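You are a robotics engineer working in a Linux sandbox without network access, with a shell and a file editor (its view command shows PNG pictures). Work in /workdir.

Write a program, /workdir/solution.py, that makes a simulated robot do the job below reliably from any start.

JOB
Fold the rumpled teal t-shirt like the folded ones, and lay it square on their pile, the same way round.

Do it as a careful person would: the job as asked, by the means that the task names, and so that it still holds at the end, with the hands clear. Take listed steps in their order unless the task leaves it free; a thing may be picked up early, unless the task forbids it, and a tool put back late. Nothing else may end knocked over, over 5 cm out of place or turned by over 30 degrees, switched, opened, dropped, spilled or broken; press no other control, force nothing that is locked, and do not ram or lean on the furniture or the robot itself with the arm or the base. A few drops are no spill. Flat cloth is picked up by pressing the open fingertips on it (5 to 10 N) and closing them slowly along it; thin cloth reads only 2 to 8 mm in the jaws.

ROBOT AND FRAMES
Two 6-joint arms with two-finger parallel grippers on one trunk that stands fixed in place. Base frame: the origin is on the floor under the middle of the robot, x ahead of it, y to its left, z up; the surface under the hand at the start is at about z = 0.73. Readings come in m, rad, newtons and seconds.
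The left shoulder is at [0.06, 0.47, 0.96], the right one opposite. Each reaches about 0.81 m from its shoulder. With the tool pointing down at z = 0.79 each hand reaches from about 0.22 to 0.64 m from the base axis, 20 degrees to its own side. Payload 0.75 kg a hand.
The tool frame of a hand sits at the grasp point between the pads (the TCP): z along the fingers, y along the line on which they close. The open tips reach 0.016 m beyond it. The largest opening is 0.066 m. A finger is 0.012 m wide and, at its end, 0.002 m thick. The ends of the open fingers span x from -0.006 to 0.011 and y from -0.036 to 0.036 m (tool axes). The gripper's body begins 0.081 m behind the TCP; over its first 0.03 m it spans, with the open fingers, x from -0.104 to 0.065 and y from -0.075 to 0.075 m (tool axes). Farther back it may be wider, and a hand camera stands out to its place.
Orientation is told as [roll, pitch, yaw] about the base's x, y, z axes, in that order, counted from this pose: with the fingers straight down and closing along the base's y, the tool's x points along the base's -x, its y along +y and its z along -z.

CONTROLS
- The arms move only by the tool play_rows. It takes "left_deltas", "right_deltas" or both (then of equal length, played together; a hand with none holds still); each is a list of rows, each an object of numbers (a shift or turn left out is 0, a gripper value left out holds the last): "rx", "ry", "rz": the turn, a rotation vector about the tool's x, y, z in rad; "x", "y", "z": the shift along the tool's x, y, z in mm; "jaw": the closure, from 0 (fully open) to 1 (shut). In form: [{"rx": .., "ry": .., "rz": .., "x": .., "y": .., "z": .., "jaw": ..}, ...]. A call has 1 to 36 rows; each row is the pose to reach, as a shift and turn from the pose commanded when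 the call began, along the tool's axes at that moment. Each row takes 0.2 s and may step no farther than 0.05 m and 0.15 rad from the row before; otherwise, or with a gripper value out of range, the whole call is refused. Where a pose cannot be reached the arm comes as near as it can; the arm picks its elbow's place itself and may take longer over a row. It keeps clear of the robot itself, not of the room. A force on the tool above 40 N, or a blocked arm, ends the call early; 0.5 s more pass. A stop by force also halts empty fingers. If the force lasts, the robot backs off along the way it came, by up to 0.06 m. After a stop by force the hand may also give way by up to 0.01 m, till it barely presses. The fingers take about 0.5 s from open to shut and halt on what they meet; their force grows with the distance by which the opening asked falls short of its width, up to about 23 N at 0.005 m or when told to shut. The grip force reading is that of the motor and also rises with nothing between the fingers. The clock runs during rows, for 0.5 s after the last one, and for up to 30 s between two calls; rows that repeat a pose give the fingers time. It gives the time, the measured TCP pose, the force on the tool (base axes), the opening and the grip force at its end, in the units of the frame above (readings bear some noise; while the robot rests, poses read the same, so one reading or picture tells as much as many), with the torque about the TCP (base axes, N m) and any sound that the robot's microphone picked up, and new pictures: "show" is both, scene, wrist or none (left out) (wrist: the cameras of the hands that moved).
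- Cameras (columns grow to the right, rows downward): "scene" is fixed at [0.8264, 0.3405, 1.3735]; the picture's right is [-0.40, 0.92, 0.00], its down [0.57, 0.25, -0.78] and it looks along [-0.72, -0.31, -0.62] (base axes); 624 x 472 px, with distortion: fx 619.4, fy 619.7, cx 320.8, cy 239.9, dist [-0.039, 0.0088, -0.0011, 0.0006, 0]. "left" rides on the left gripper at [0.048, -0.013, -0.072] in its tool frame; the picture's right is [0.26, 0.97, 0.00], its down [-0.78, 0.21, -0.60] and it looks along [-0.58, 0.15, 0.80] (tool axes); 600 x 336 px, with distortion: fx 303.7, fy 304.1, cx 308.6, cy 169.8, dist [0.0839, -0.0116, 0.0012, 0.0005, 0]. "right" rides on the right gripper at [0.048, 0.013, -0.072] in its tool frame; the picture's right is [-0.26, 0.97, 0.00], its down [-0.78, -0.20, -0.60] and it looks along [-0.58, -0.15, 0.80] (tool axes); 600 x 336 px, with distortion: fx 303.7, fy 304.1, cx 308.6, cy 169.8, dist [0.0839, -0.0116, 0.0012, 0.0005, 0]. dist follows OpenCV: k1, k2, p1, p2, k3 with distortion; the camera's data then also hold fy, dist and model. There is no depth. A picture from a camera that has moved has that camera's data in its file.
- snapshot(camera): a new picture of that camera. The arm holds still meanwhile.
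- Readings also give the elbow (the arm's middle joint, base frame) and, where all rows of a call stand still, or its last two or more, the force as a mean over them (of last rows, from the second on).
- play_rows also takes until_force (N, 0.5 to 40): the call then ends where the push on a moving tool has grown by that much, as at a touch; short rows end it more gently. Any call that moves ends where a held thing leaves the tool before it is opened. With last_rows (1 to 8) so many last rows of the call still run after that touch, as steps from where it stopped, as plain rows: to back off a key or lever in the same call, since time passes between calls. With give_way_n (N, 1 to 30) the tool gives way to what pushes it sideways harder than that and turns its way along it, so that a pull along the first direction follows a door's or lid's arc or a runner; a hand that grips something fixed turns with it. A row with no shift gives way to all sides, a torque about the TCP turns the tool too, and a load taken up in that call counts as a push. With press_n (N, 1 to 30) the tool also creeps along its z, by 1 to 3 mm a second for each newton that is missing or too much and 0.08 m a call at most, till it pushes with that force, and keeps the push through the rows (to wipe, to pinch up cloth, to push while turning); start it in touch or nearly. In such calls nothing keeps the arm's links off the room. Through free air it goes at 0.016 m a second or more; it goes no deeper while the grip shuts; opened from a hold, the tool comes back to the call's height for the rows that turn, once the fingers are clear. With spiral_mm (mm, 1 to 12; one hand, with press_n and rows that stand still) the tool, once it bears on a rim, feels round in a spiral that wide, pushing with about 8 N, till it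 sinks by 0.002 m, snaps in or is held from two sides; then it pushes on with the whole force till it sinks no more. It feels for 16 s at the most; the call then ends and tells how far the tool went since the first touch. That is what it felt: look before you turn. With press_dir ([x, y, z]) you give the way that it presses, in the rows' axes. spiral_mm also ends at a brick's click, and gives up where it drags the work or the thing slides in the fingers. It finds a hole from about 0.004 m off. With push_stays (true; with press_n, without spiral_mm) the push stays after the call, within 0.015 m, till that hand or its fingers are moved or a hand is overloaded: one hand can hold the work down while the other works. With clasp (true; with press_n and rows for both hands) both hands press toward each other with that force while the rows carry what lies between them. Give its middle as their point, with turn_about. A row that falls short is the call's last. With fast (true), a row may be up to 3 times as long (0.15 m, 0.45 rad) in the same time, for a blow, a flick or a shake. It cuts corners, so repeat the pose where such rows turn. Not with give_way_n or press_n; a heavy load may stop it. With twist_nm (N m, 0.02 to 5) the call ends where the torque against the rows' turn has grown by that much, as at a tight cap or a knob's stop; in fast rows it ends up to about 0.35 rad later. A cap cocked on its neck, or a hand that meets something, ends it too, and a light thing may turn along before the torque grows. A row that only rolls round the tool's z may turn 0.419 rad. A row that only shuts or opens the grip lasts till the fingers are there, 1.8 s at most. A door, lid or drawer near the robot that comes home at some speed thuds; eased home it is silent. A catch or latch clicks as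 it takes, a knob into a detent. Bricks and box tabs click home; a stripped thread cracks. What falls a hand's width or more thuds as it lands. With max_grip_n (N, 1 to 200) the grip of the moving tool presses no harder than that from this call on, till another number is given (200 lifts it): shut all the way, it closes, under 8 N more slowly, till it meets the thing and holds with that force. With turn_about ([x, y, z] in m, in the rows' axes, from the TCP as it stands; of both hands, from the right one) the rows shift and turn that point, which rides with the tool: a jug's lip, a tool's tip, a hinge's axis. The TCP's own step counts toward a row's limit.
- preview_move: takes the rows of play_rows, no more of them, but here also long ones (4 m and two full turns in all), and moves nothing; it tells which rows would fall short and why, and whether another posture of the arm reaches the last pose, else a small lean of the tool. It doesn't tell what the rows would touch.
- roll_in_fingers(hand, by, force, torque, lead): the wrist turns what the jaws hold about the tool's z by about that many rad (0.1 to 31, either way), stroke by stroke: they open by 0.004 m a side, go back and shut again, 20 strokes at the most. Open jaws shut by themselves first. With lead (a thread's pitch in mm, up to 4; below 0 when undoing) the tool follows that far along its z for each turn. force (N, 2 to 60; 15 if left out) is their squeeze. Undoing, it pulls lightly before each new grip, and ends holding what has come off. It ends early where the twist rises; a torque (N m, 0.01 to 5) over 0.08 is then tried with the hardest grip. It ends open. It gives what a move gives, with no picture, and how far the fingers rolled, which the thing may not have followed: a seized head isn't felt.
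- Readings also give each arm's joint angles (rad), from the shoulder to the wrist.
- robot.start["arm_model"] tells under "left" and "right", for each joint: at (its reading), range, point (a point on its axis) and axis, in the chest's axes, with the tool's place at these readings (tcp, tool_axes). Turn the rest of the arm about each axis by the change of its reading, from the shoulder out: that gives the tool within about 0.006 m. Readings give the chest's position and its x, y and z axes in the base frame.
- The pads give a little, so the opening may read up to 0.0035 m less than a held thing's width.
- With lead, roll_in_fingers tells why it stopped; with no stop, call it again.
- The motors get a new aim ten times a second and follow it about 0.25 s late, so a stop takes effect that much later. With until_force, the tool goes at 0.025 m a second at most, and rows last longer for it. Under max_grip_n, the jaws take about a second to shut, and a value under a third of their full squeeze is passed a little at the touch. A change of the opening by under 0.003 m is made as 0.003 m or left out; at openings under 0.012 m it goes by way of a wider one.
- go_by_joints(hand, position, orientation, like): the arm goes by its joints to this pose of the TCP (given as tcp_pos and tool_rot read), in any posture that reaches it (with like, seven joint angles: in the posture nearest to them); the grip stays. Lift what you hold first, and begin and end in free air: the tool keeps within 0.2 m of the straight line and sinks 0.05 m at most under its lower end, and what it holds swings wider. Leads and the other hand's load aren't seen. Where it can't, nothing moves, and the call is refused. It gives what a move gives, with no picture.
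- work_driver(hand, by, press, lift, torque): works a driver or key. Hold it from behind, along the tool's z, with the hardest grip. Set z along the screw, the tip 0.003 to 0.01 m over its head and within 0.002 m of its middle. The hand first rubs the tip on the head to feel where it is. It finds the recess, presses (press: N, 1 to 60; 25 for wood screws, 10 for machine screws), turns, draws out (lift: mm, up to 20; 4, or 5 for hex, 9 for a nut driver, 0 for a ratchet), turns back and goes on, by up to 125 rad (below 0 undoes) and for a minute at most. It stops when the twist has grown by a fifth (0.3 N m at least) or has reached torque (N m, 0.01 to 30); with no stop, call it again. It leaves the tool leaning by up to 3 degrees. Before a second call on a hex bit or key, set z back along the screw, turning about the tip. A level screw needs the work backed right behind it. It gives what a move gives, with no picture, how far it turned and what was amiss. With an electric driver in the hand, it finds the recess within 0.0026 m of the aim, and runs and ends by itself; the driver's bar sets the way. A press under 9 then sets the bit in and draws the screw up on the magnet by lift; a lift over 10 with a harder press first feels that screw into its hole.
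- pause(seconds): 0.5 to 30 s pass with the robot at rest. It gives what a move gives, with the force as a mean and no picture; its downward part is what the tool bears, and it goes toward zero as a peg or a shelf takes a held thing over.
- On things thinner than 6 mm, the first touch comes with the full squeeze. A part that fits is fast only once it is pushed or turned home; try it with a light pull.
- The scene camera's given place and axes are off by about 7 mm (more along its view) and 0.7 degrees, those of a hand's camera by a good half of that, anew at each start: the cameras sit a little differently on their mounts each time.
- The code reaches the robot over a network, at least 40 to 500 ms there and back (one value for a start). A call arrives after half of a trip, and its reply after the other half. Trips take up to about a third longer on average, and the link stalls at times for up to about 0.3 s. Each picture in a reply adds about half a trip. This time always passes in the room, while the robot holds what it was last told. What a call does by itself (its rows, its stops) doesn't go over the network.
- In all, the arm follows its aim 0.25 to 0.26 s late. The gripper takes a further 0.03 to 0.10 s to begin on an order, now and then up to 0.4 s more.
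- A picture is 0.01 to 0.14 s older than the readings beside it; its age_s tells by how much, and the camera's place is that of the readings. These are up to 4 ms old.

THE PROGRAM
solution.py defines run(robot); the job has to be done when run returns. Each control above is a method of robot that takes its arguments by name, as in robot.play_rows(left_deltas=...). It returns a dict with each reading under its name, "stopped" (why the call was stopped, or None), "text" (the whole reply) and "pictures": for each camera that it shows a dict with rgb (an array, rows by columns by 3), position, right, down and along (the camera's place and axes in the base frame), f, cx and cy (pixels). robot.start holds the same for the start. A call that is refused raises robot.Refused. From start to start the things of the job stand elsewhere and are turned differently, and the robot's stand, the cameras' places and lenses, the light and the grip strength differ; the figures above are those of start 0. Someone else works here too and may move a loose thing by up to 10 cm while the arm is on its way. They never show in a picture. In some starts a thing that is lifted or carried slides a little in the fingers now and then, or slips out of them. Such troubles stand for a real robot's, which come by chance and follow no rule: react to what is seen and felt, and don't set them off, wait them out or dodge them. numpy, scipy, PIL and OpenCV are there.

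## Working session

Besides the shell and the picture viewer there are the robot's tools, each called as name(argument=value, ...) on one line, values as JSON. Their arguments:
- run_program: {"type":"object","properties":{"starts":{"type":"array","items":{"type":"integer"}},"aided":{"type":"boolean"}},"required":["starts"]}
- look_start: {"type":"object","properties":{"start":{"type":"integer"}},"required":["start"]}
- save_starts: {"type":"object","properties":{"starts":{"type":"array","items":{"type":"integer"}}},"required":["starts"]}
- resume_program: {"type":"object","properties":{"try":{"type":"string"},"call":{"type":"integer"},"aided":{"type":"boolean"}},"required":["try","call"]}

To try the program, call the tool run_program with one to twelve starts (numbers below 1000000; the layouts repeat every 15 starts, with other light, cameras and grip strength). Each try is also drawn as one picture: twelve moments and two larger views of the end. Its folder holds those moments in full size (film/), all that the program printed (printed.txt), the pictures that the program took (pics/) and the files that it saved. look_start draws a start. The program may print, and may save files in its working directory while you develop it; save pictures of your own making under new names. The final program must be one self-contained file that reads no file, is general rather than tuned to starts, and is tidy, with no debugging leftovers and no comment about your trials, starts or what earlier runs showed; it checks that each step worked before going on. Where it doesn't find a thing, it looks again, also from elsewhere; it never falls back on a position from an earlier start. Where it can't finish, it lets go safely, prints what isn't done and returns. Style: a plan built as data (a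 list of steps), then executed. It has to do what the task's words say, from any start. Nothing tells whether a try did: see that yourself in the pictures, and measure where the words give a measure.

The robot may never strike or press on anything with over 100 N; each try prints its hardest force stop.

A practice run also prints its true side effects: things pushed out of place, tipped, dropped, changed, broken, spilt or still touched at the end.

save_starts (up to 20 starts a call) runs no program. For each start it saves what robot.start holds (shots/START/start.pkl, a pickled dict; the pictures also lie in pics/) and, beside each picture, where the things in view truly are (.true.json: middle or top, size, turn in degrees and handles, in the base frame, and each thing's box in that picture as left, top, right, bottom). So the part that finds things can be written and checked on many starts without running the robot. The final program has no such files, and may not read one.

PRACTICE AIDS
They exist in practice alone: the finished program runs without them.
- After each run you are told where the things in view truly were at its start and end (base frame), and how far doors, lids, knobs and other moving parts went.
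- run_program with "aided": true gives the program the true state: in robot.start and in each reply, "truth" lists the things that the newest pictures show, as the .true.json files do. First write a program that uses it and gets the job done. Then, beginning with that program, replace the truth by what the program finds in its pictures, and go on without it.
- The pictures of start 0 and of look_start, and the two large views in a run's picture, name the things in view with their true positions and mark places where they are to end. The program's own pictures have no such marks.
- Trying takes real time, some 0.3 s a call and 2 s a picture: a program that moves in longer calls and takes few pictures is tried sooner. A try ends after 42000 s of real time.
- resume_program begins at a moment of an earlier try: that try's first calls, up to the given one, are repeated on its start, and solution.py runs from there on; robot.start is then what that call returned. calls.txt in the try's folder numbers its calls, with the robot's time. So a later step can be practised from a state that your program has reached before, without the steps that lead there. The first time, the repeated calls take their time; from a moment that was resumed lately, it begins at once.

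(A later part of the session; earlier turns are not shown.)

```bash
cd /workdir; cat src/p4_plan.py; cat src/p5_job.py
```

```text
# ---------------------------------------------------------------- choosing poses

# Postures for looking, the same for both hands but mirrored: x, y, z, yaw, pitch, roll.
OVERVIEWS = [(0.48, 0.14, 1.15, 0.6, -0.6, -0.6), (0.4, 0.3, 1.2, 0.4, -0.4, -0.4), (0.28, 0.29, 1.2, 0.7, -0.7, -0.3)]
SURVEY = [(0.3, 0.27, 1.15, 1.8, -0.8, -0.5), (0.53, 0.24, 1.05, 1.8, -0.8, 0.5), (0.38, 0.15, 1.25, 0.8, -0.5, -0.6),
          *OVERVIEWS, (0.41, 0.13, 0.98, -0.5, -0.4, -0.6), (0.5, 0.2, 0.98, -1.0, -0.3, 0.5),
          (0.57, 0.25, 0.98, -2.3, -0.1, 0.4), (0.54, 0.13, 0.98, -2.7, -0.2, 0.3), (0.54, 0.29, 0.98, -2.6, 0.1, 0.0),
          (0.37, 0.13, 1.25, -2.7, -0.9, 0.5), (0.29, 0.22, 1.15, 2.4, -0.8, -0.6)]


def posture(arm, x, y, z, yaw, pitch, roll):
    return Pose(np.array([x, y * arm.side, z]), tool_axes(yaw * arm.side, pitch, roll * arm.side))


def vantage(sample, points, z, earlier):
    """A pose from which the camera of a sample view sees these points whole, sharply and from a new side."""
    arm, random = sample.arm, np.random.default_rng(len(earlier))
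    yaw, pitch, roll, distance, across, down = random.uniform(
        (-np.pi, -1.0, -0.7, 0.25, -0.25, -0.25), (np.pi, 0.6, 0.7, 0.6, 0.25, 0.05), (30000, 6)).T
    axes = tool_axes(yaw, pitch, roll)
    camera = axes @ sample.mount.axes
    sight = np.einsum("nij,nj->ni", camera, at(across + 1j * down, 1.0))
    origin = at(points.mean(), z) - distance[:, None] * sight
    position = origin - axes @ sample.mount.position
    free = np.pad(~arm.fingers[1:-1, 1:-1], 1).astype(np.uint8)
    margin = cv2.remap(cv2.distanceTransform(free, cv2.DIST_L2, 3),
                       sample.pixels_of((at(points, z) - origin[:, None]) @ camera), None, cv2.INTER_NEAREST)
    slant = flat(sight) / -sight[:, 2]
    cost = (arm.strain(position, axes, 0.88) + excess((0.97 - position[:, 2]) / 0.02) + excess((position[:, 0] - 0.72) / 0.03)
            + excess(-position[:, 1] * arm.side / 0.03) + excess((18 - margin) / 6).sum(1)
            + 5 * distance + np.abs(slant) ** 2 + 0.03 * ((arm.solve(position, axes)[0] - arm.angles) ** 2).sum(1))
    for view in earlier:
        ray = at(points.mean(), z) - view.camera().position
        cost += 4 * np.exp(-np.abs(slant - flat(ray) / -ray[2]) ** 2 / 0.4 ** 2)
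    return Pose(position[cost.argmin()], axes[cost.argmin()])


# Fingertips with cloth between them: their middle and height, the line from the right hand to the left,
# how far apart they are, and how far the fingers had best lean ahead, square to that line.
Hold = namedtuple("Hold", "middle z line span lean", defaults=(0.0, 0.0))


def tip_of(arm, hold):
    return at(hold.middle + arm.side * hold.line * hold.span / 2, hold.z)


def pinches(first, second):
    """The two ways of taking a pair of points, one with each hand."""
    return [Hold((first + second) / 2, TABLE_Z, sign * unit(first - second), np.abs(first - second)) for sign in (1, -1)]


class Leans:
    """Attitudes that a hand may take on a line of cloth, and what it costs to pinch in one and twist to another.

    The hand can pinch where its fingertips are level. `care` tells how much twisting the cloth matters,
    `stride` how far a joint may turn from one hold to the next.
    """

    def __init__(self, yaws, pitches, rolls, care, stride):
        self.stride = stride
        yaw, pitch, self.roll = (part.ravel() for part in np.meshgrid(yaws, pitches, rolls))
        self.axes = tool_axes(yaw, pitch, self.roll)
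        self.level = np.flatnonzero((np.abs(self.roll) < 0.01) & (np.abs(pitch) < 0.8) & (care * np.abs(yaw) < 2))
        self.awkward = (care * yaw ** 2 + pitch ** 2 + excess((np.abs(pitch) - 0.6) / 0.1))[self.level]
        self.twist = care * (1 - self.axes[self.level, 0] @ self.axes[:, 0].T)


ROUGH = Leans([0.0], np.linspace(-0.6, 0.6, 7), np.linspace(-1.4, 1.4, 9), 6, 3.0)
FINE = Leans(np.linspace(-0.9, 0.9, 13), np.linspace(-0.9, 0.9, 13), np.linspace(-1.5, 1.5, 21), 6, 1.2)
LOOSE = Leans(np.linspace(-1.5, 1.5, 13), np.linspace(-0.9, 0.9, 13), np.linspace(-1.5, 1.5, 11), 0.4, 1.5)


def crowding(arm, hold, axes):
    """Grows from 0 as the gripper's body nears the plane halfway to the other hand."""
    span = np.asarray(hold.span)[..., None]
    inward = -arm.side * flat(gripper_body(-FINGERTIP * axes[..., 2], axes)) / np.asarray(hold.line)[..., None, None]
    return (span > 0) * excess((inward.real.max(-1) + 0.014 - span / 2) / 0.005)


def route(arm, holds, leans):
    """How hard it is to pinch at the first hold and go through the others, and the hand's axes at each.

    The fields of the holds may be arrays, to weigh many moves at once.
    """
    totals, attitudes = [], []
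    for facing in (1, -1):
        total, chosen, angles = 0, [], []
        for hold in holds:
            axes = (tool_axes(np.angle(facing * hold.line)) @ FINGERS_DOWN)[..., None, :, :] @ leans.axes
            if not chosen:
                axes = axes[..., leans.level, :, :]
            tip = tip_of(arm, hold)[..., None, :]
            cost = 3 * arm.strain(tip - FINGERTIP * axes[..., 2], axes) + 3 * crowding(arm, hold, axes)
            if chosen:
                cost = (cost + 0.25 * (facing * leans.roll + np.asarray(hold.lean)[..., None]) ** 2)[..., None, :] + leans.twist
                axes = np.take_along_axis(axes, cost.argmin(-1)[..., None, None], -3)
                total = total + cost.min(-1)
            else:
                total = cost + leans.awkward
            chosen.append(axes)
            angles.append(arm.solve(tip - FINGERTIP * axes[..., 2], axes)[0])
        totals.append(total + 10 * excess(np.abs(np.diff(angles, axis=0)) - leans.stride).sum((0, -1)))
        attitudes.append(np.stack(chosen, -3))
    totals, attitudes = np.concatenate(totals, -1), np.concatenate(attitudes, -4)
    return totals.min(-1), np.take_along_axis(attitudes, totals.argmin(-1)[..., None, None, None, None], -4)[..., 0, :, :, :]


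def effort(arms, holds):
    """A rough measure of how hard these moves are; the hands should not cross."""
    return sum(route(arm, holds, ROUGH)[0] for arm in arms) + (len(arms) > 1) * excess((-holds[0].line.imag - 0.2) / 0.15)


def gap(poses):
    """The least distance between the middle lines of the two arms."""
    lines = []
    for arm, pose in poses.items():
        joints = arm.links(arm.solve(*pose)[0])[0]
        lines.append(np.r_[np.linspace(joints[2], joints[4], 7), np.linspace(joints[4], pose.position, 5)])
    return np.linalg.norm(lines[0][:, None] - lines[1], axis=-1).min() if len(lines) > 1 else np.inf


Move = namedtuple("Move", "cost holds poses")


def plan_move(arms, holds, leans=FINE):
    """The poses of the hands at each hold."""
    cost, poses = 0, [{} for _ in holds]
    for arm in arms:
        own, attitudes = route(arm, holds, leans)
        for hold, axes, stop in zip(holds, attitudes, poses):
            stop[arm] = Pose(tip_of(arm, hold) - FINGERTIP * axes[:, 2], axes)
        cost += own
    return Move(cost + sum(excess((0.135 - gap(stop)) / 0.01) for stop in poses), holds, poses)


def swing_between(first, last):
    """The angle from one line of the hands to another, the way round that does not cross the arms."""
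    return np.angle(last / 1j) - np.angle(first / 1j)


def lifting(pinch, hang, swing):
    """Holds that take the cloth up from the table and round to where it hangs."""
    count = max(3, int(np.ceil(abs(swing) / 0.45)))
    return [Hold(pinch.middle + share * (hang.middle - pinch.middle), pinch.z + rise * (hang.z - pinch.z),
                 pinch.line * np.exp(1j * share * swing), pinch.span + share * (hang.span - pinch.span), share * hang.lean)
            for share, rise in [(0.0, 0.06 / (hang.z - pinch.z))] + [(k / count, np.sqrt(k / count)) for k in range(1, count)]]


# How cloth is laid down by dragging it: the span of the hands; their way, as distance still to go and
# height; and the outline that the cloth will have, as distance behind the hands + i * place along their line.
Drape = namedtuple("Drape", "span way outline")


def drape_holds(drape, middle, line, trail, floor=TABLE_Z):
    return [Hold(middle - 1j * line * trail * behind, floor + height, line, drape.span, 0.5 * trail)
            for behind, height in drape.way]


def plan_drape(arms, room, pinch, drape, trail, afterwards, leans=FINE):
    """The best move that takes the cloth at the pinch and lays it down again within the room.

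    The cloth comes to lie ahead of the hands' line if `trail` is 1 and behind it if -1. `afterwards` tells how
    hard the next step would be, given a function that places points of the drape's outline on the table.
    """
    middles = ROOM_GRID.points[::4, ::4][room[::4, ::4] > 0]
    middles, lines = (part.ravel() for part in np.meshgrid(middles, 1j * np.exp(1j * np.radians(np.arange(-96, 97, 6)))))

    def place(local):
        return middles + lines * (local.imag - 1j * trail * local.real)

    margin = ROOM_GRID.sample(room, place(drape.outline[:, None]))
    cost = (excess((0.015 - margin) / 0.012) + 0.15 * excess(1 - margin / 0.06)).sum(0)
    cost += 0.3 * swing_between(pinch.line, lines) ** 2
    stretch = sum(excess((np.linalg.norm(tip_of(arm, hold) - arm.shoulder, axis=-1) - 0.72) / 0.03)
                  for hold in drape_holds(drape, middles, lines, trail) for arm in arms)
    best = np.argsort(cost + stretch)[:1600]
    best = np.r_[best[:100], best[100::3]]
    middles, lines, cost = middles[best], lines[best], cost[best]
    cost = cost + afterwards(place)
    holds = drape_holds(drape, middles, lines, trail)
    rough = cost + effort(arms, [pinch._replace(line=pinch.line + 0 * lines) if leans is FINE else holds[-1]] + holds)
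    moves = []
    for k in np.argsort(rough)[:8]:
        holds = drape_holds(drape, middles[k], lines[k], trail)
        move = plan_move(arms, [pinch] + lifting(pinch, holds[0], swing_between(pinch.line, lines[k])) + holds, leans)
        moves.append(move._replace(cost=move.cost + cost[k]))
    return min(moves, key=lambda move: move.cost)


# ---------------------------------------------------------------- the job

def mirrored(*points):
    return np.r_[points, np.conj(points)]


SHAKE = Drape(0.44, [(0.34, 0.33), (0.29, 0.22), (0.0, 0.025)], mirrored(0.22j, 0.27 + 0.17j))
FLATTEN = Drape(0.29, [(0.41, 0.45), (0.29, 0.35), (0.04, 0.05), (0.0, 0.02)],
                mirrored(-0.01 + 0.16j, 0.33 + 0.19j, 0.42 + 0.1j))
FOLD = Drape(None, [(0.31, 0.33), (0.17, 0.18), (0.04, 0.05), (0.0, 0.02)], mirrored(0.21j, 0.26 + 0.2j, 0.29 + 0.12j))
TUCK = Drape(None, [(0.015, 0.05), (0.06, 0.11), (0.11, 0.135), (0.06, 0.075), (0.015, 0.035), (-0.015, 0.02)], None)
STACK = Drape(0.0, [(0.24, 0.26), (0.227, 0.225), (0.015, 0.025), (0.0, 0.012)], None)
FOLD_STRETCH = 0.015
FOLD_OPENING = 0.035
HALF_FROM_NECK = 0.222
CREST = 0.03
PINCH_HEIGHT = 0.001


def corners_of(folded, margin=0.0):
    local = np.array([1, 1, -1, -1]) * (folded.length / 2 + margin) + np.array([1j, -1j, -1j, 1j]) * (folded.width / 2 + margin)
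    return folded.middle + folded.collar * local


def shifted(poses, shift):
    return {arm: arm.within_reach(Pose(pose.position + shift, pose.axes)) for arm, pose in poses.items()}


def cheapest(moves):
    return min(moves, key=lambda move: move.cost)


class Job:
    def __init__(self, robot):
        self.body = Body(robot)
        self.arms = self.body.arms
        self.samples = {}
        self.table = self.pile = self.room = self.cloth = self.front = None

    # -------------------------------------------------------- looking

    def view_from(self, poses):
        self.body.move(Way(poses, JAW_SPAN), Way(poses), between=by_joints, show="wrist")
        views = self.body.views()
        self.samples.update((view.arm, view) for view in views)
        return views

    def views_from(self, postures):
        return [view for numbers in postures for view in self.view_from({arm: posture(arm, *numbers) for arm in self.arms})]

    def nearest_arm(self, point):
        return min(self.arms, key=lambda arm: abs(flat(arm.shoulder) - point))

    def close_views(self, points, z, count, earlier=()):
        arm, views = self.nearest_arm(points.mean()), list(earlier)
        for _ in range(count):
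            views += self.view_from({arm: vantage(self.samples[arm], points, z, views)})
        return views

    def survey(self):
        views = self.views_from(SURVEY)
        for arm in self.arms:
            mask_fingers(arm, views)
        calibrate(self.arms, views)
        self.table = find_table(views)
        self.measure_pile(spot_pile(views, self.table))

    def measure_pile(self, near):
        views = self.close_views(near + 0.14 * np.exp(0.25j * np.pi * np.arange(8)), TABLE_Z + 0.05, 3)
        self.set_pile(find_pile(views, near))

    def set_pile(self, pile):
        self.pile = pile
        local = (ROOM_GRID.points - pile.middle) / pile.collar
        beside = np.maximum(np.abs(local.real) - pile.length / 2, np.abs(local.imag) - pile.width / 2)
        self.room = np.minimum(self.table, beside - 0.04)

    def look(self):
        self.cloth = Cloth(self.views_from(OVERVIEWS))
        self.front = self.cloth.front()

    # -------------------------------------------------------- handling cloth

    def pinch(self, poses, opening):
        body = self.body
        poses = {arm: Pose(pose.position + (PINCH_HEIGHT + 0.008 * abs(pose.axes[2, 0])) * UP, pose.axes)
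                 for arm, pose in poses.items()}
        body.move(Way(shifted(poses, 0.14 * UP), opening), between=by_joints)
        body.move(Way(shifted(poses, 0.035 * UP), rows=4), show="wrist")
        if self.cloth.has_moved(body.views()):
            body.move(Way(shifted(poses, 0.16 * UP)))
            raise Setback("the shirt has been moved")
        poses = {arm: Pose(pose.position + arm.goal.position - arm.pose().position, pose.axes) for arm, pose in poses.items()}
        body.move(Way(shifted(poses, 0.012 * UP)), Way(poses, rows=2), Way(poses, 0.0, rows=3))
        if min(arm.width for arm in poses) < 0.0008:
            self.let_go(poses)
            raise Setback("a pinch came up empty")

    def let_go(self, arms, away=0j):
        poses = {arm: arm.goal for arm in arms}
        self.body.move(Way(poses, 0.03), Way(shifted(poses, at(away, 0.025)), rows=2), Way(shifted(poses, at(away, 0.14))))

    def perform(self, move, opening, hang):
        """Pinch, carry and let go; a call ends at hold number `hang`, where the grip is checked."""
        self.pinch(move.poses[0], opening)
        ways = [Way(poses) for poses in move.poses[1:]]
        stopped = self.body.move(*ways[:hang]) or self.body.move(*ways[hang:])
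        if stopped:
            self.body.move(ways[-1])
        last = move.holds[-1]
        self.let_go(move.poses[0], 0.015 * unit(last.middle - move.holds[-2].middle))
        if stopped:
            raise Setback(stopped)

    def pinch_effort(self, first, second):
        return np.min([effort(self.arms, [hold]) for hold in pinches(first, second)], 0)

    def takes(self, first, second):
        """The ways of pinching two points that are not much harder than the easiest."""
        holds = pinches(first, second)
        efforts = [effort(self.arms, [hold]) for hold in holds]
        return [hold for hold, own in zip(holds, efforts) if own < min(efforts) + 4]

    # -------------------------------------------------------- steps

    def shake_out(self):
        def afterwards(place):
            return self.pinch_effort(place(0.25 + 0.145j), place(0.25 - 0.145j))

        move = cheapest(plan_drape(self.arms, self.room, pinch, SHAKE, 1, afterwards, LOOSE)
                        for pinch in pinches(*self.cloth.tips(0.024)) if pinch.line.imag > -0.3)
        self.perform(move, 0.04, -len(SHAKE.way) + 1)

    def lay_flat(self):
        def afterwards(place):
            return np.min([self.pinch_effort(place(0.015 + offset), place(0.385 + offset)) for offset in (0.09j, -0.09j)], 0)

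        hem = self.cloth.hem()
        way = unit(hem[-1] - hem[0])
        first, last = hem[0] + way * (0.014 + 0.007j), hem[-1] + way * (-0.014 + 0.007j)
        emblem = self.cloth.emblem
        face_up = emblem is not None and ((emblem - first) / way).imag > 0.24 and self.cloth.reach(emblem, 1j * way) > 0.08
        drape = FLATTEN
        move = cheapest(plan_drape(self.arms, self.room, pinch, drape, (1 if face_up else -1) * -np.sign((pinch.line / way).real), afterwards)
                        for pinch in self.takes(first, last))
        self.perform(move, 0.035, -len(drape.way) + 1)

    @property
    def half_width(self):
        return self.pile.width / 2 + 0.005

    def tuck_holds(self, pinch, inward):
        trail = np.sign((inward / (-1j * pinch.line)).real)
        return [pinch] + drape_holds(TUCK._replace(span=pinch.span + FOLD_STRETCH), pinch.middle, pinch.line, trail)

    def fold_side(self):
        width, stacker = 2 * self.half_width, self.nearest_arm(self.pile.middle)

        def afterwards(place):
            ends, inward = (place(width + 0.19j), place(width - 0.19j)), place(0) - place(1)
            return (np.min([effort(self.arms, self.tuck_holds(pinch, inward)) for pinch in pinches(*ends)], 0)
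                    + effort([stacker], [Hold(place(width / 2), TABLE_Z, inward)]))

        front, moves = self.front, []
        for side in self.sides_to_fold():
            for pinch in self.takes(*front.ends(side * self.half_width)):
                trail = np.sign((-side * 1j * front.way / (-1j * pinch.line)).real)
                moves.append(plan_drape(self.arms, self.room, pinch, FOLD._replace(span=pinch.span + FOLD_STRETCH), trail, afterwards))
        self.perform(cheapest(moves), FOLD_OPENING, -len(FOLD.way) + 1)

    def sides_to_fold(self):
        return [1, -1]

    def tuck_side(self):
        front = self.front
        side = max((1, -1), key=lambda side: np.median(front.sides(side)))
        move = cheapest(plan_move(self.arms, self.tuck_holds(pinch, -side * 1j * front.way))
                        for pinch in self.takes(*front.ends(side * self.half_width)))
        self.perform(move, FOLD_OPENING, 3)

    def stack(self):
        front, pile = self.front, self.pile
        arm = self.nearest_arm(pile.middle)
        offset = (front.sides(1).mean() - front.sides(-1).mean()) / 2
        pinch = Hold(front.place(front.length - HALF_FROM_NECK + 1j * offset), TABLE_Z, 1j * front.way)
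        holds = drape_holds(STACK, pile.middle + pile.collar * (CREST - 0.112), 1j * pile.collar, 1, pile.top)
        swing = np.angle(pile.collar / front.way)
        clear = pinch._replace(z=holds[0].z)
        moves = [plan_move([arm], [pinch, pinch._replace(z=TABLE_Z + 0.1), clear]
                           + [clear._replace(middle=pinch.middle + share * (holds[0].middle - pinch.middle), line=pinch.line * np.exp(1j * share * angle))
                              for share in np.arange(1, 8) / 8] + holds)
                 for angle in (swing, swing - 2 * np.pi * np.sign(swing))]
        self.perform(cheapest(moves), JAW_SPAN, -len(STACK.way) + 1)
```

```bash
cd /workdir; cat dev/mk.sh dev/wrap.py dev/x2.py dev/dry.py dev/g1.py dev/v1.py dev/sheet.py; cat runs/012_start113/calls.txt | head -70; ls runs/012_start113 runs/012_start113/film
```

```text
#!/bin/bash
cd /workdir; cat src/p*.py dev/wrap.py "${@/#/dev/}" > solution.py


# ==== development wrapper
import os, pickle, time, builtins
np.set_printoptions(precision=3, suppress=True, linewidth=160)
START = int(os.getcwd().split('start')[-1].split('_')[0]) if 'start' in os.getcwd() else 0
T0 = time.time()
def trace(*a):
    with open('trace.txt', 'a') as f: builtins.print(*a, file=f)
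class Logged:
    def __init__(s, robot):
        s.r, s.start, s.Refused, s.log, s.tag, s.arms = robot, robot.start, robot.Refused, [dict(robot.start, tag='start')], '', ()
    def play_rows(s, **k):
        o = s.r.play_rows(**k); n = len(k.get('left_deltas') or k.get('right_deltas'))
        s.log.append(dict(o, tag=s.tag, goal={a.name: tuple(a.goal) for a in s.arms}))
        extra = [f'{k}:{v}' for k, v in o.items() if not any(k.endswith(e) for e in ('_tcp_pos','_tool_rot','_force',' force','_moment','_width',' angles','_elbow','z of','position','axes','truth','pictures','text','time_s')) and v is not None]
        trace(f"[{len(s.log)-1}] {s.tag} n={n} t={o.get('time_s')} real={time.time()-T0:.0f}", *[f"{a.name[0]}:{a.goal.position} e={(np.array(o[a.name+'_tcp_pos'])-a.command.position)*1000} F={o[a.name+'_ft_force']} w={o[a.name+'_gripper_width']}" for a in s.arms if a.name+'_deltas' in k], *extra, *[x for x in o.get('pictures') or {}])
        return o
def save(job, robot):
    pickle.dump(robot.log, open('log.pkl', 'wb'))
    pickle.dump(dict(errors=[a.errors for a in job.arms], fingers=[a.fingers for a in job.arms], table=job.table, pile=job.pile and tuple(job.pile)), open('state.pkl', 'wb'))
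import glob, traceback
def begin(robot):
    robot = Logged(robot); job = Job(robot); robot.arms = job.arms
    return robot, job
def restore(job):
    old = sorted(glob.glob(f'/workdir/runs/*_start{START}/state.pkl'))
    if not old: return job.survey()
    S = pickle.load(open(old[0], 'rb')); job.table = S['table']; job.set_pile(Folded(*S['pile']))
    for a, e, f in zip(job.arms, S['errors'], S['fingers']): a.errors, a.fingers = e, f; a.stay()
def seen(job):
    c, f = job.cloth, job.front
    s = f'area {c.area:.3f} whole {c.whole} hem {c.hem() is not None}'
    if f: s += f' L {f.length:.3f} ' + ' '.join(str((f.sides(k)[1::4] * 1000).astype(int)) for k in (1, -1))
    return s
def run(robot):
    global TUCK
    robot, job = begin(robot); V = {107: 0, 108: 1, 110: 2, 111: 0, 113: 1, 114: 2}[START]
    TUCK = TUCK._replace(way=[TUCK.way, [(0.01, 0.05), (0.05, 0.10), (0.08, 0.10), (0.01, 0.035), (-0.015, 0.02)],
        [(0.015, 0.05), (0.07, 0.12), (0.13, 0.16), (0.06, 0.085), (0.0, 0.035), (-0.03, 0.02)]][V])
    try:
        restore(job)
        for name in ('shake_out', 'lay_flat', 'fold_side', 'tuck_side', 'stack'):
            robot.tag = 'look'; job.look(); print(seen(job))
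            robot.tag = name; getattr(job, name)(); save(job, robot)
        robot.tag = 'final'; job.close_views(corners_of(job.pile, 0.02), job.pile.top + 0.02, 3)
    except Exception: print(traceback.format_exc()[-300:])
    finally: save(job, robot)
# dry run of solution.py against an ideal arm; pictures are stale
import sys,pickle,os,numpy as np
from scipy.spatial.transform import Rotation as Rot
class Fake:
    Refused=Exception
    def __init__(s,g,start):
        s.g=g; s.start=start; s.arms={n:g['Arm'](n,k) for n,k in (('left',1),('right',-1))}
        for a in s.arms.values(): a.take_reading(start)
        s.p={n:a.read for n,a in s.arms.items()}; s.t=0; s.w={n:0.066 for n in s.arms}; s.bad=0; s.quiet=False
    def play_rows(s,**k):
        g=s.g; n=0
        for h,a in s.arms.items():
            rows=k.get(h+'_deltas')
            if not rows: continue
            assert len(rows)<=36
            p0,R0=s.p[h]; last=s.p[h]; ql=a.solve(*last)[0]
            for i,r in enumerate(rows):
                p=p0+R0@np.array([r[x] for x in 'xyz'])/1000; R=R0@g['turn']([r['r'+x] for x in 'xyz']); lim=3 if k.get('fast') else 1
                if np.linalg.norm(p-last[0])>0.05*lim or Rot.from_matrix(last[1].T@R).magnitude()>0.15*lim: print('   REFUSED',h,i)
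                q,d=a.solve(p,R)
                if d>0.602 or q[1]>1.22 or q[2]>3.1 or abs(q[3])>3.05 or q[4]>2.19 or abs(q[5])>3.05 or abs(q-ql).max()>0.6: print('   BAD row',h,i,p.round(3),q.round(2),round(d,3)); s.bad+=1
                last=(p,R); ql=q; s.w[h]=max(0.066*(1-r['jaw']),0.003)
            s.p[h]=last; n=len(rows)
        s.t+=0.2*n+0.7
        o={k:v for k,v in s.start.items() if k!='arm_model'}; o['time_s']=round(s.t,1); o['stopped']=None
        for h,(p,R) in s.p.items():
            o[h+'_tcp_pos']=list(p); o[h+'_tool_rot']=list(Rot.from_matrix(R@g['FINGERS_DOWN']).as_euler('xyz')); o[h+'_gripper_width']=s.w[h]
            q=s.arms[h].solve(p,R)[0].copy(); q[[0,3,5]]*=-s.arms[h].side; o[h+'_joint angles']=list(np.insert(q,2,0))
        o['pictures']={}
        for h,a in s.arms.items():
            if k.get('show') and h+'_deltas' in k:
                P=dict(s.start['pictures'][h]); M=s.p[h][1]@a.read.axes.T
                P['position']=s.p[h][0]+M@(P['position']-a.read.position)
                for x in ('right','down','along'): P[x]=M@P[x]
                o['pictures'][h]=P
        return o
if __name__=='__main__':
    os.chdir('/tmp'); g={}; exec(open('/workdir/solution.py').read(),g)
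    f=Fake(g,pickle.load(open('/workdir/shots/1/start.pkl','rb'))); job=g['Job'](f)
    v=job.views_from(sorted(g['SURVEY']+g['OVERVIEWS'],key=lambda n:job.arms[0].solve(*g['posture'](job.arms[0],*n))[0][5])); print(f.t)
    for a in job.arms: g['mask_fingers'](a,v)
    job.views_from(g['OVERVIEWS'][-1:])
    for near in (0.4-0.55j,0.45-0.31j,0.79-0.36j):
        for v in job.close_views(near+0.14*np.exp(0.25j*np.pi*np.arange(8)),0.78,3): print(job.arms[1].goal.position)
    print(f.t)
# synthetic pipeline through the planner
exec(open('/workdir/dev/f0.py').read())
sys.path.insert(0,'/workdir/dev'); from dry import Fake
class SC:
    emblem=None
    def has_moved(s,v): return False
    def hem(s): return s.h
class SF(Front):
    def __init__(s,hem,way,w): s.neck=hem+0.43*way; s.set_hem(hem); s.w=w
    def sides(s,side): return np.full(35,s.w[side])
    def ends(s,o): return s.place(np.array([0.02,0.39])+1j*o)
T=[]
R=[r for r in runs('011') if len(sys.argv)<2 or r[-3:] in sys.argv[1:]]
for r in R:
    log,arms,views=load(r); S=state(r); V=views(4,5,6)
    f=Fake(globals(),log[0]); job=Job(f); job.table=S['table']; job.set_pile(Folded(*S['pile'])); job.views_from(OVERVIEWS[-1:])
    job.cloth=Cloth(V); job.cloth.has_moved=lambda v:False
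    t=Tile(V,0.52-0.08j,0.52,0.73,400,r[-3:]); t.line(ROOM_GRID.place_of(outline_of(job.room>0)),(255,255,255),True)
    M=[]; P=job.perform
    def perform(move,*a): M.append(move); print('  cost %.1f'%move.cost,'%.0fs'%(time.time()-t0),end=''); P(move,*a); job.views_from(OVERVIEWS)
    job.perform=perform; print(r[-3:],end='')
    def frame():
        h,p=M[-1].holds[-1],M[-1].holds[-2]; return h.middle,unit(p.middle-h.middle),h.line
    t0=time.time(); job.shake_out(); m,a,l=frame(); t.line(m+a*np.array([0.22j,-0.22j,0.25-0.16j,0.25+0.16j]),(0,0,0),True)
    job.cloth=SC(); job.cloth.h=m+a*np.array([0.25-0.156j,0.25+0.156j])
    t0=time.time(); job.lay_flat(); m,a,l=frame(); t.line(m+a*np.array([0.156j,-0.156j,0.3-0.156j,0.33-0.22j,0.43,0.33+0.22j,0.3+0.156j]),(0,0,255),True)
    job.front=F=SF(m,a,{1:0.156,-1:0.156})
    t0=time.time(); job.fold_side(); m,a,l=frame(); p=M[-1].holds[0]; way=F.way*l/p.line; side=int(np.sign(((p.middle-F.hem)/F.way).imag))
    job.front=F=SF(m+a*0.092-way*0.205,way,{side:0.092,-side:0.156}); t.line(F.place(np.array([0.092j,0.41+0.092j,0.43,0.33-0.22j,0.3-0.156j,-0.156j]).real+1j*side*np.array([0.092j,0.41+0.092j,0.43,0.33-0.22j,0.3-0.156j,-0.156j]).imag),(255,0,0),True)
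    t0=time.time(); job.tuck_side(); job.front=SF(F.hem,way,{1:0.092,-1:0.092})
    if S['pile'][0].real<0.7: t0=time.time(); job.stack()
    print('  bad',f.bad,'t',round(f.t)); T.append(t)
sheet(T,4)
# mosaics of each look in some runs:  v1.py PREFIX [first look] [count]
exec(open('/workdir/dev/f0.py').read())
def looks(log):
    out=[]; 
    for i,o in enumerate(log):
        if o.get('tag')=='look' and o.get('pictures'):
            if out and all(log[k].get('tag')=='look' for k in range(out[-1][-1],i)): out[-1].append(i)
            else: out.append([i])
    return out
if __name__=='__main__':
    T=[]; lo=int(sys.argv[2]) if len(sys.argv)>2 else 1; cnt=int(sys.argv[3]) if len(sys.argv)>3 else 4; N=int(sys.argv[4]) if len(sys.argv)>4 else 300
    cols=[]
    for r in [r for p in sys.argv[1].split(',') for r in runs(p)]:
        log,arms,views=load(r); L=looks(log)[lo:lo+cnt]; col=[]
        for idx in L:
            V=views(*idx); C=Cloth(V); t=Tile(V,C.middle,0.29,0.735,N,f"{r[14:].replace('start','')} [{idx[0]}]")
            h=C.hem(); F=C.front()
            if h is not None: t.dot(h[[0,-1]],(0,0,255),2)
            if F: t.dot([F.neck,F.hem],(255,0,0),2)
            col.append(t.im)
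        cols.append(col+[np.zeros((N,N,3),np.uint8)]*(cnt-len(col)))
    sheet([c[k] for k in range(cnt) for c in cols],len(cols) if cnt>1 else 3)
import sys,pickle,cv2,numpy as np,glob
run=glob.glob('/workdir/runs/'+sys.argv[1]+'*')[0]
log=pickle.load(open(run+'/log.pkl','rb'))
sel=sys.argv[2] if len(sys.argv)>2 else 'slr'
lo=int(sys.argv[3]) if len(sys.argv)>3 else 1
hi=int(sys.argv[4]) if len(sys.argv)>4 else 10**6
ims=[]
for i,o in enumerate(log):
    if not lo<=i<=hi: continue
    for c,p in o.get('pictures',{}).items():
        if c[0] in sel:
            im=p['rgb'][:,:,::-1]; k=min(500/im.shape[1],300/im.shape[0]); im=cv2.resize(im,None,fx=k,fy=k,interpolation=cv2.INTER_AREA)
            im=np.pad(im,((0,300-im.shape[0]),(0,500-im.shape[1]),(0,0)))
            cv2.putText(im,f"{i} {c} {o.get('tag')}",(5,20),0,0.6,(0,0,255),2); ims.append(im)
W=3
while len(ims)%W: ims.append(ims[0]*0)
cv2.imwrite('/workdir/viz/sheet.png',np.vstack([np.hstack(ims[i:i+W]) for i in range(0,len(ims),W)]))
print(len(ims))
1 2.9 s play_rows
2 5.4 s play_rows
3 7.6 s play_rows
4 13.9 s play_rows
5 15.6 s play_rows
6 23.9 s play_rows
7 27.9 s play_rows
8 30.9 s play_rows
9 33.6 s play_rows
10 39.2 s play_rows
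11 41.6 s play_rows
12 43.8 s play_rows
13 50.3 s play_rows
14 52.0 s play_rows
15 60.3 s play_rows
16 64.5 s play_rows
17 69.2 s play_rows
18 71.5 s play_rows
19 76.0 s play_rows
20 78.5 s play_rows
21 80.7 s play_rows
22 92.2 s play_rows
23 93.8 s play_rows
24 106.7 s play_rows
25 111.0 s play_rows
26 114.7 s play_rows
27 117.8 s play_rows
28 123.7 s play_rows
29 126.2 s play_rows
30 128.4 s play_rows
31 135.0 s play_rows
32 136.7 s play_rows
33 145.4 s play_rows
34 147.9 s play_rows
35 149.8 s play_rows
36 152.9 s play_rows
37 158.0 s play_rows
38 160.5 s play_rows
39 162.7 s play_rows
40 167.4 s play_rows
41 169.2 s play_rows
42 172.8 s play_rows
43 179.1 s play_rows
44 182.0 s play_rows
45 184.2 s play_rows
46 187.0 s play_rows
47 191.3 s play_rows
48 194.1 s play_rows
runs/012_start113:
calls.txt
film
film.png
log.pkl
pics
printed.txt
solution.py
state.pkl
trace.txt

runs/012_start113/film:
00_0s.png
01_14s.png
02_31s.png
03_39s.png
04_60s.png
05_76s.png
06_107s.png
07_124s.png
08_145s.png
09_158s.png
10_179s.png
11_194s.png
```

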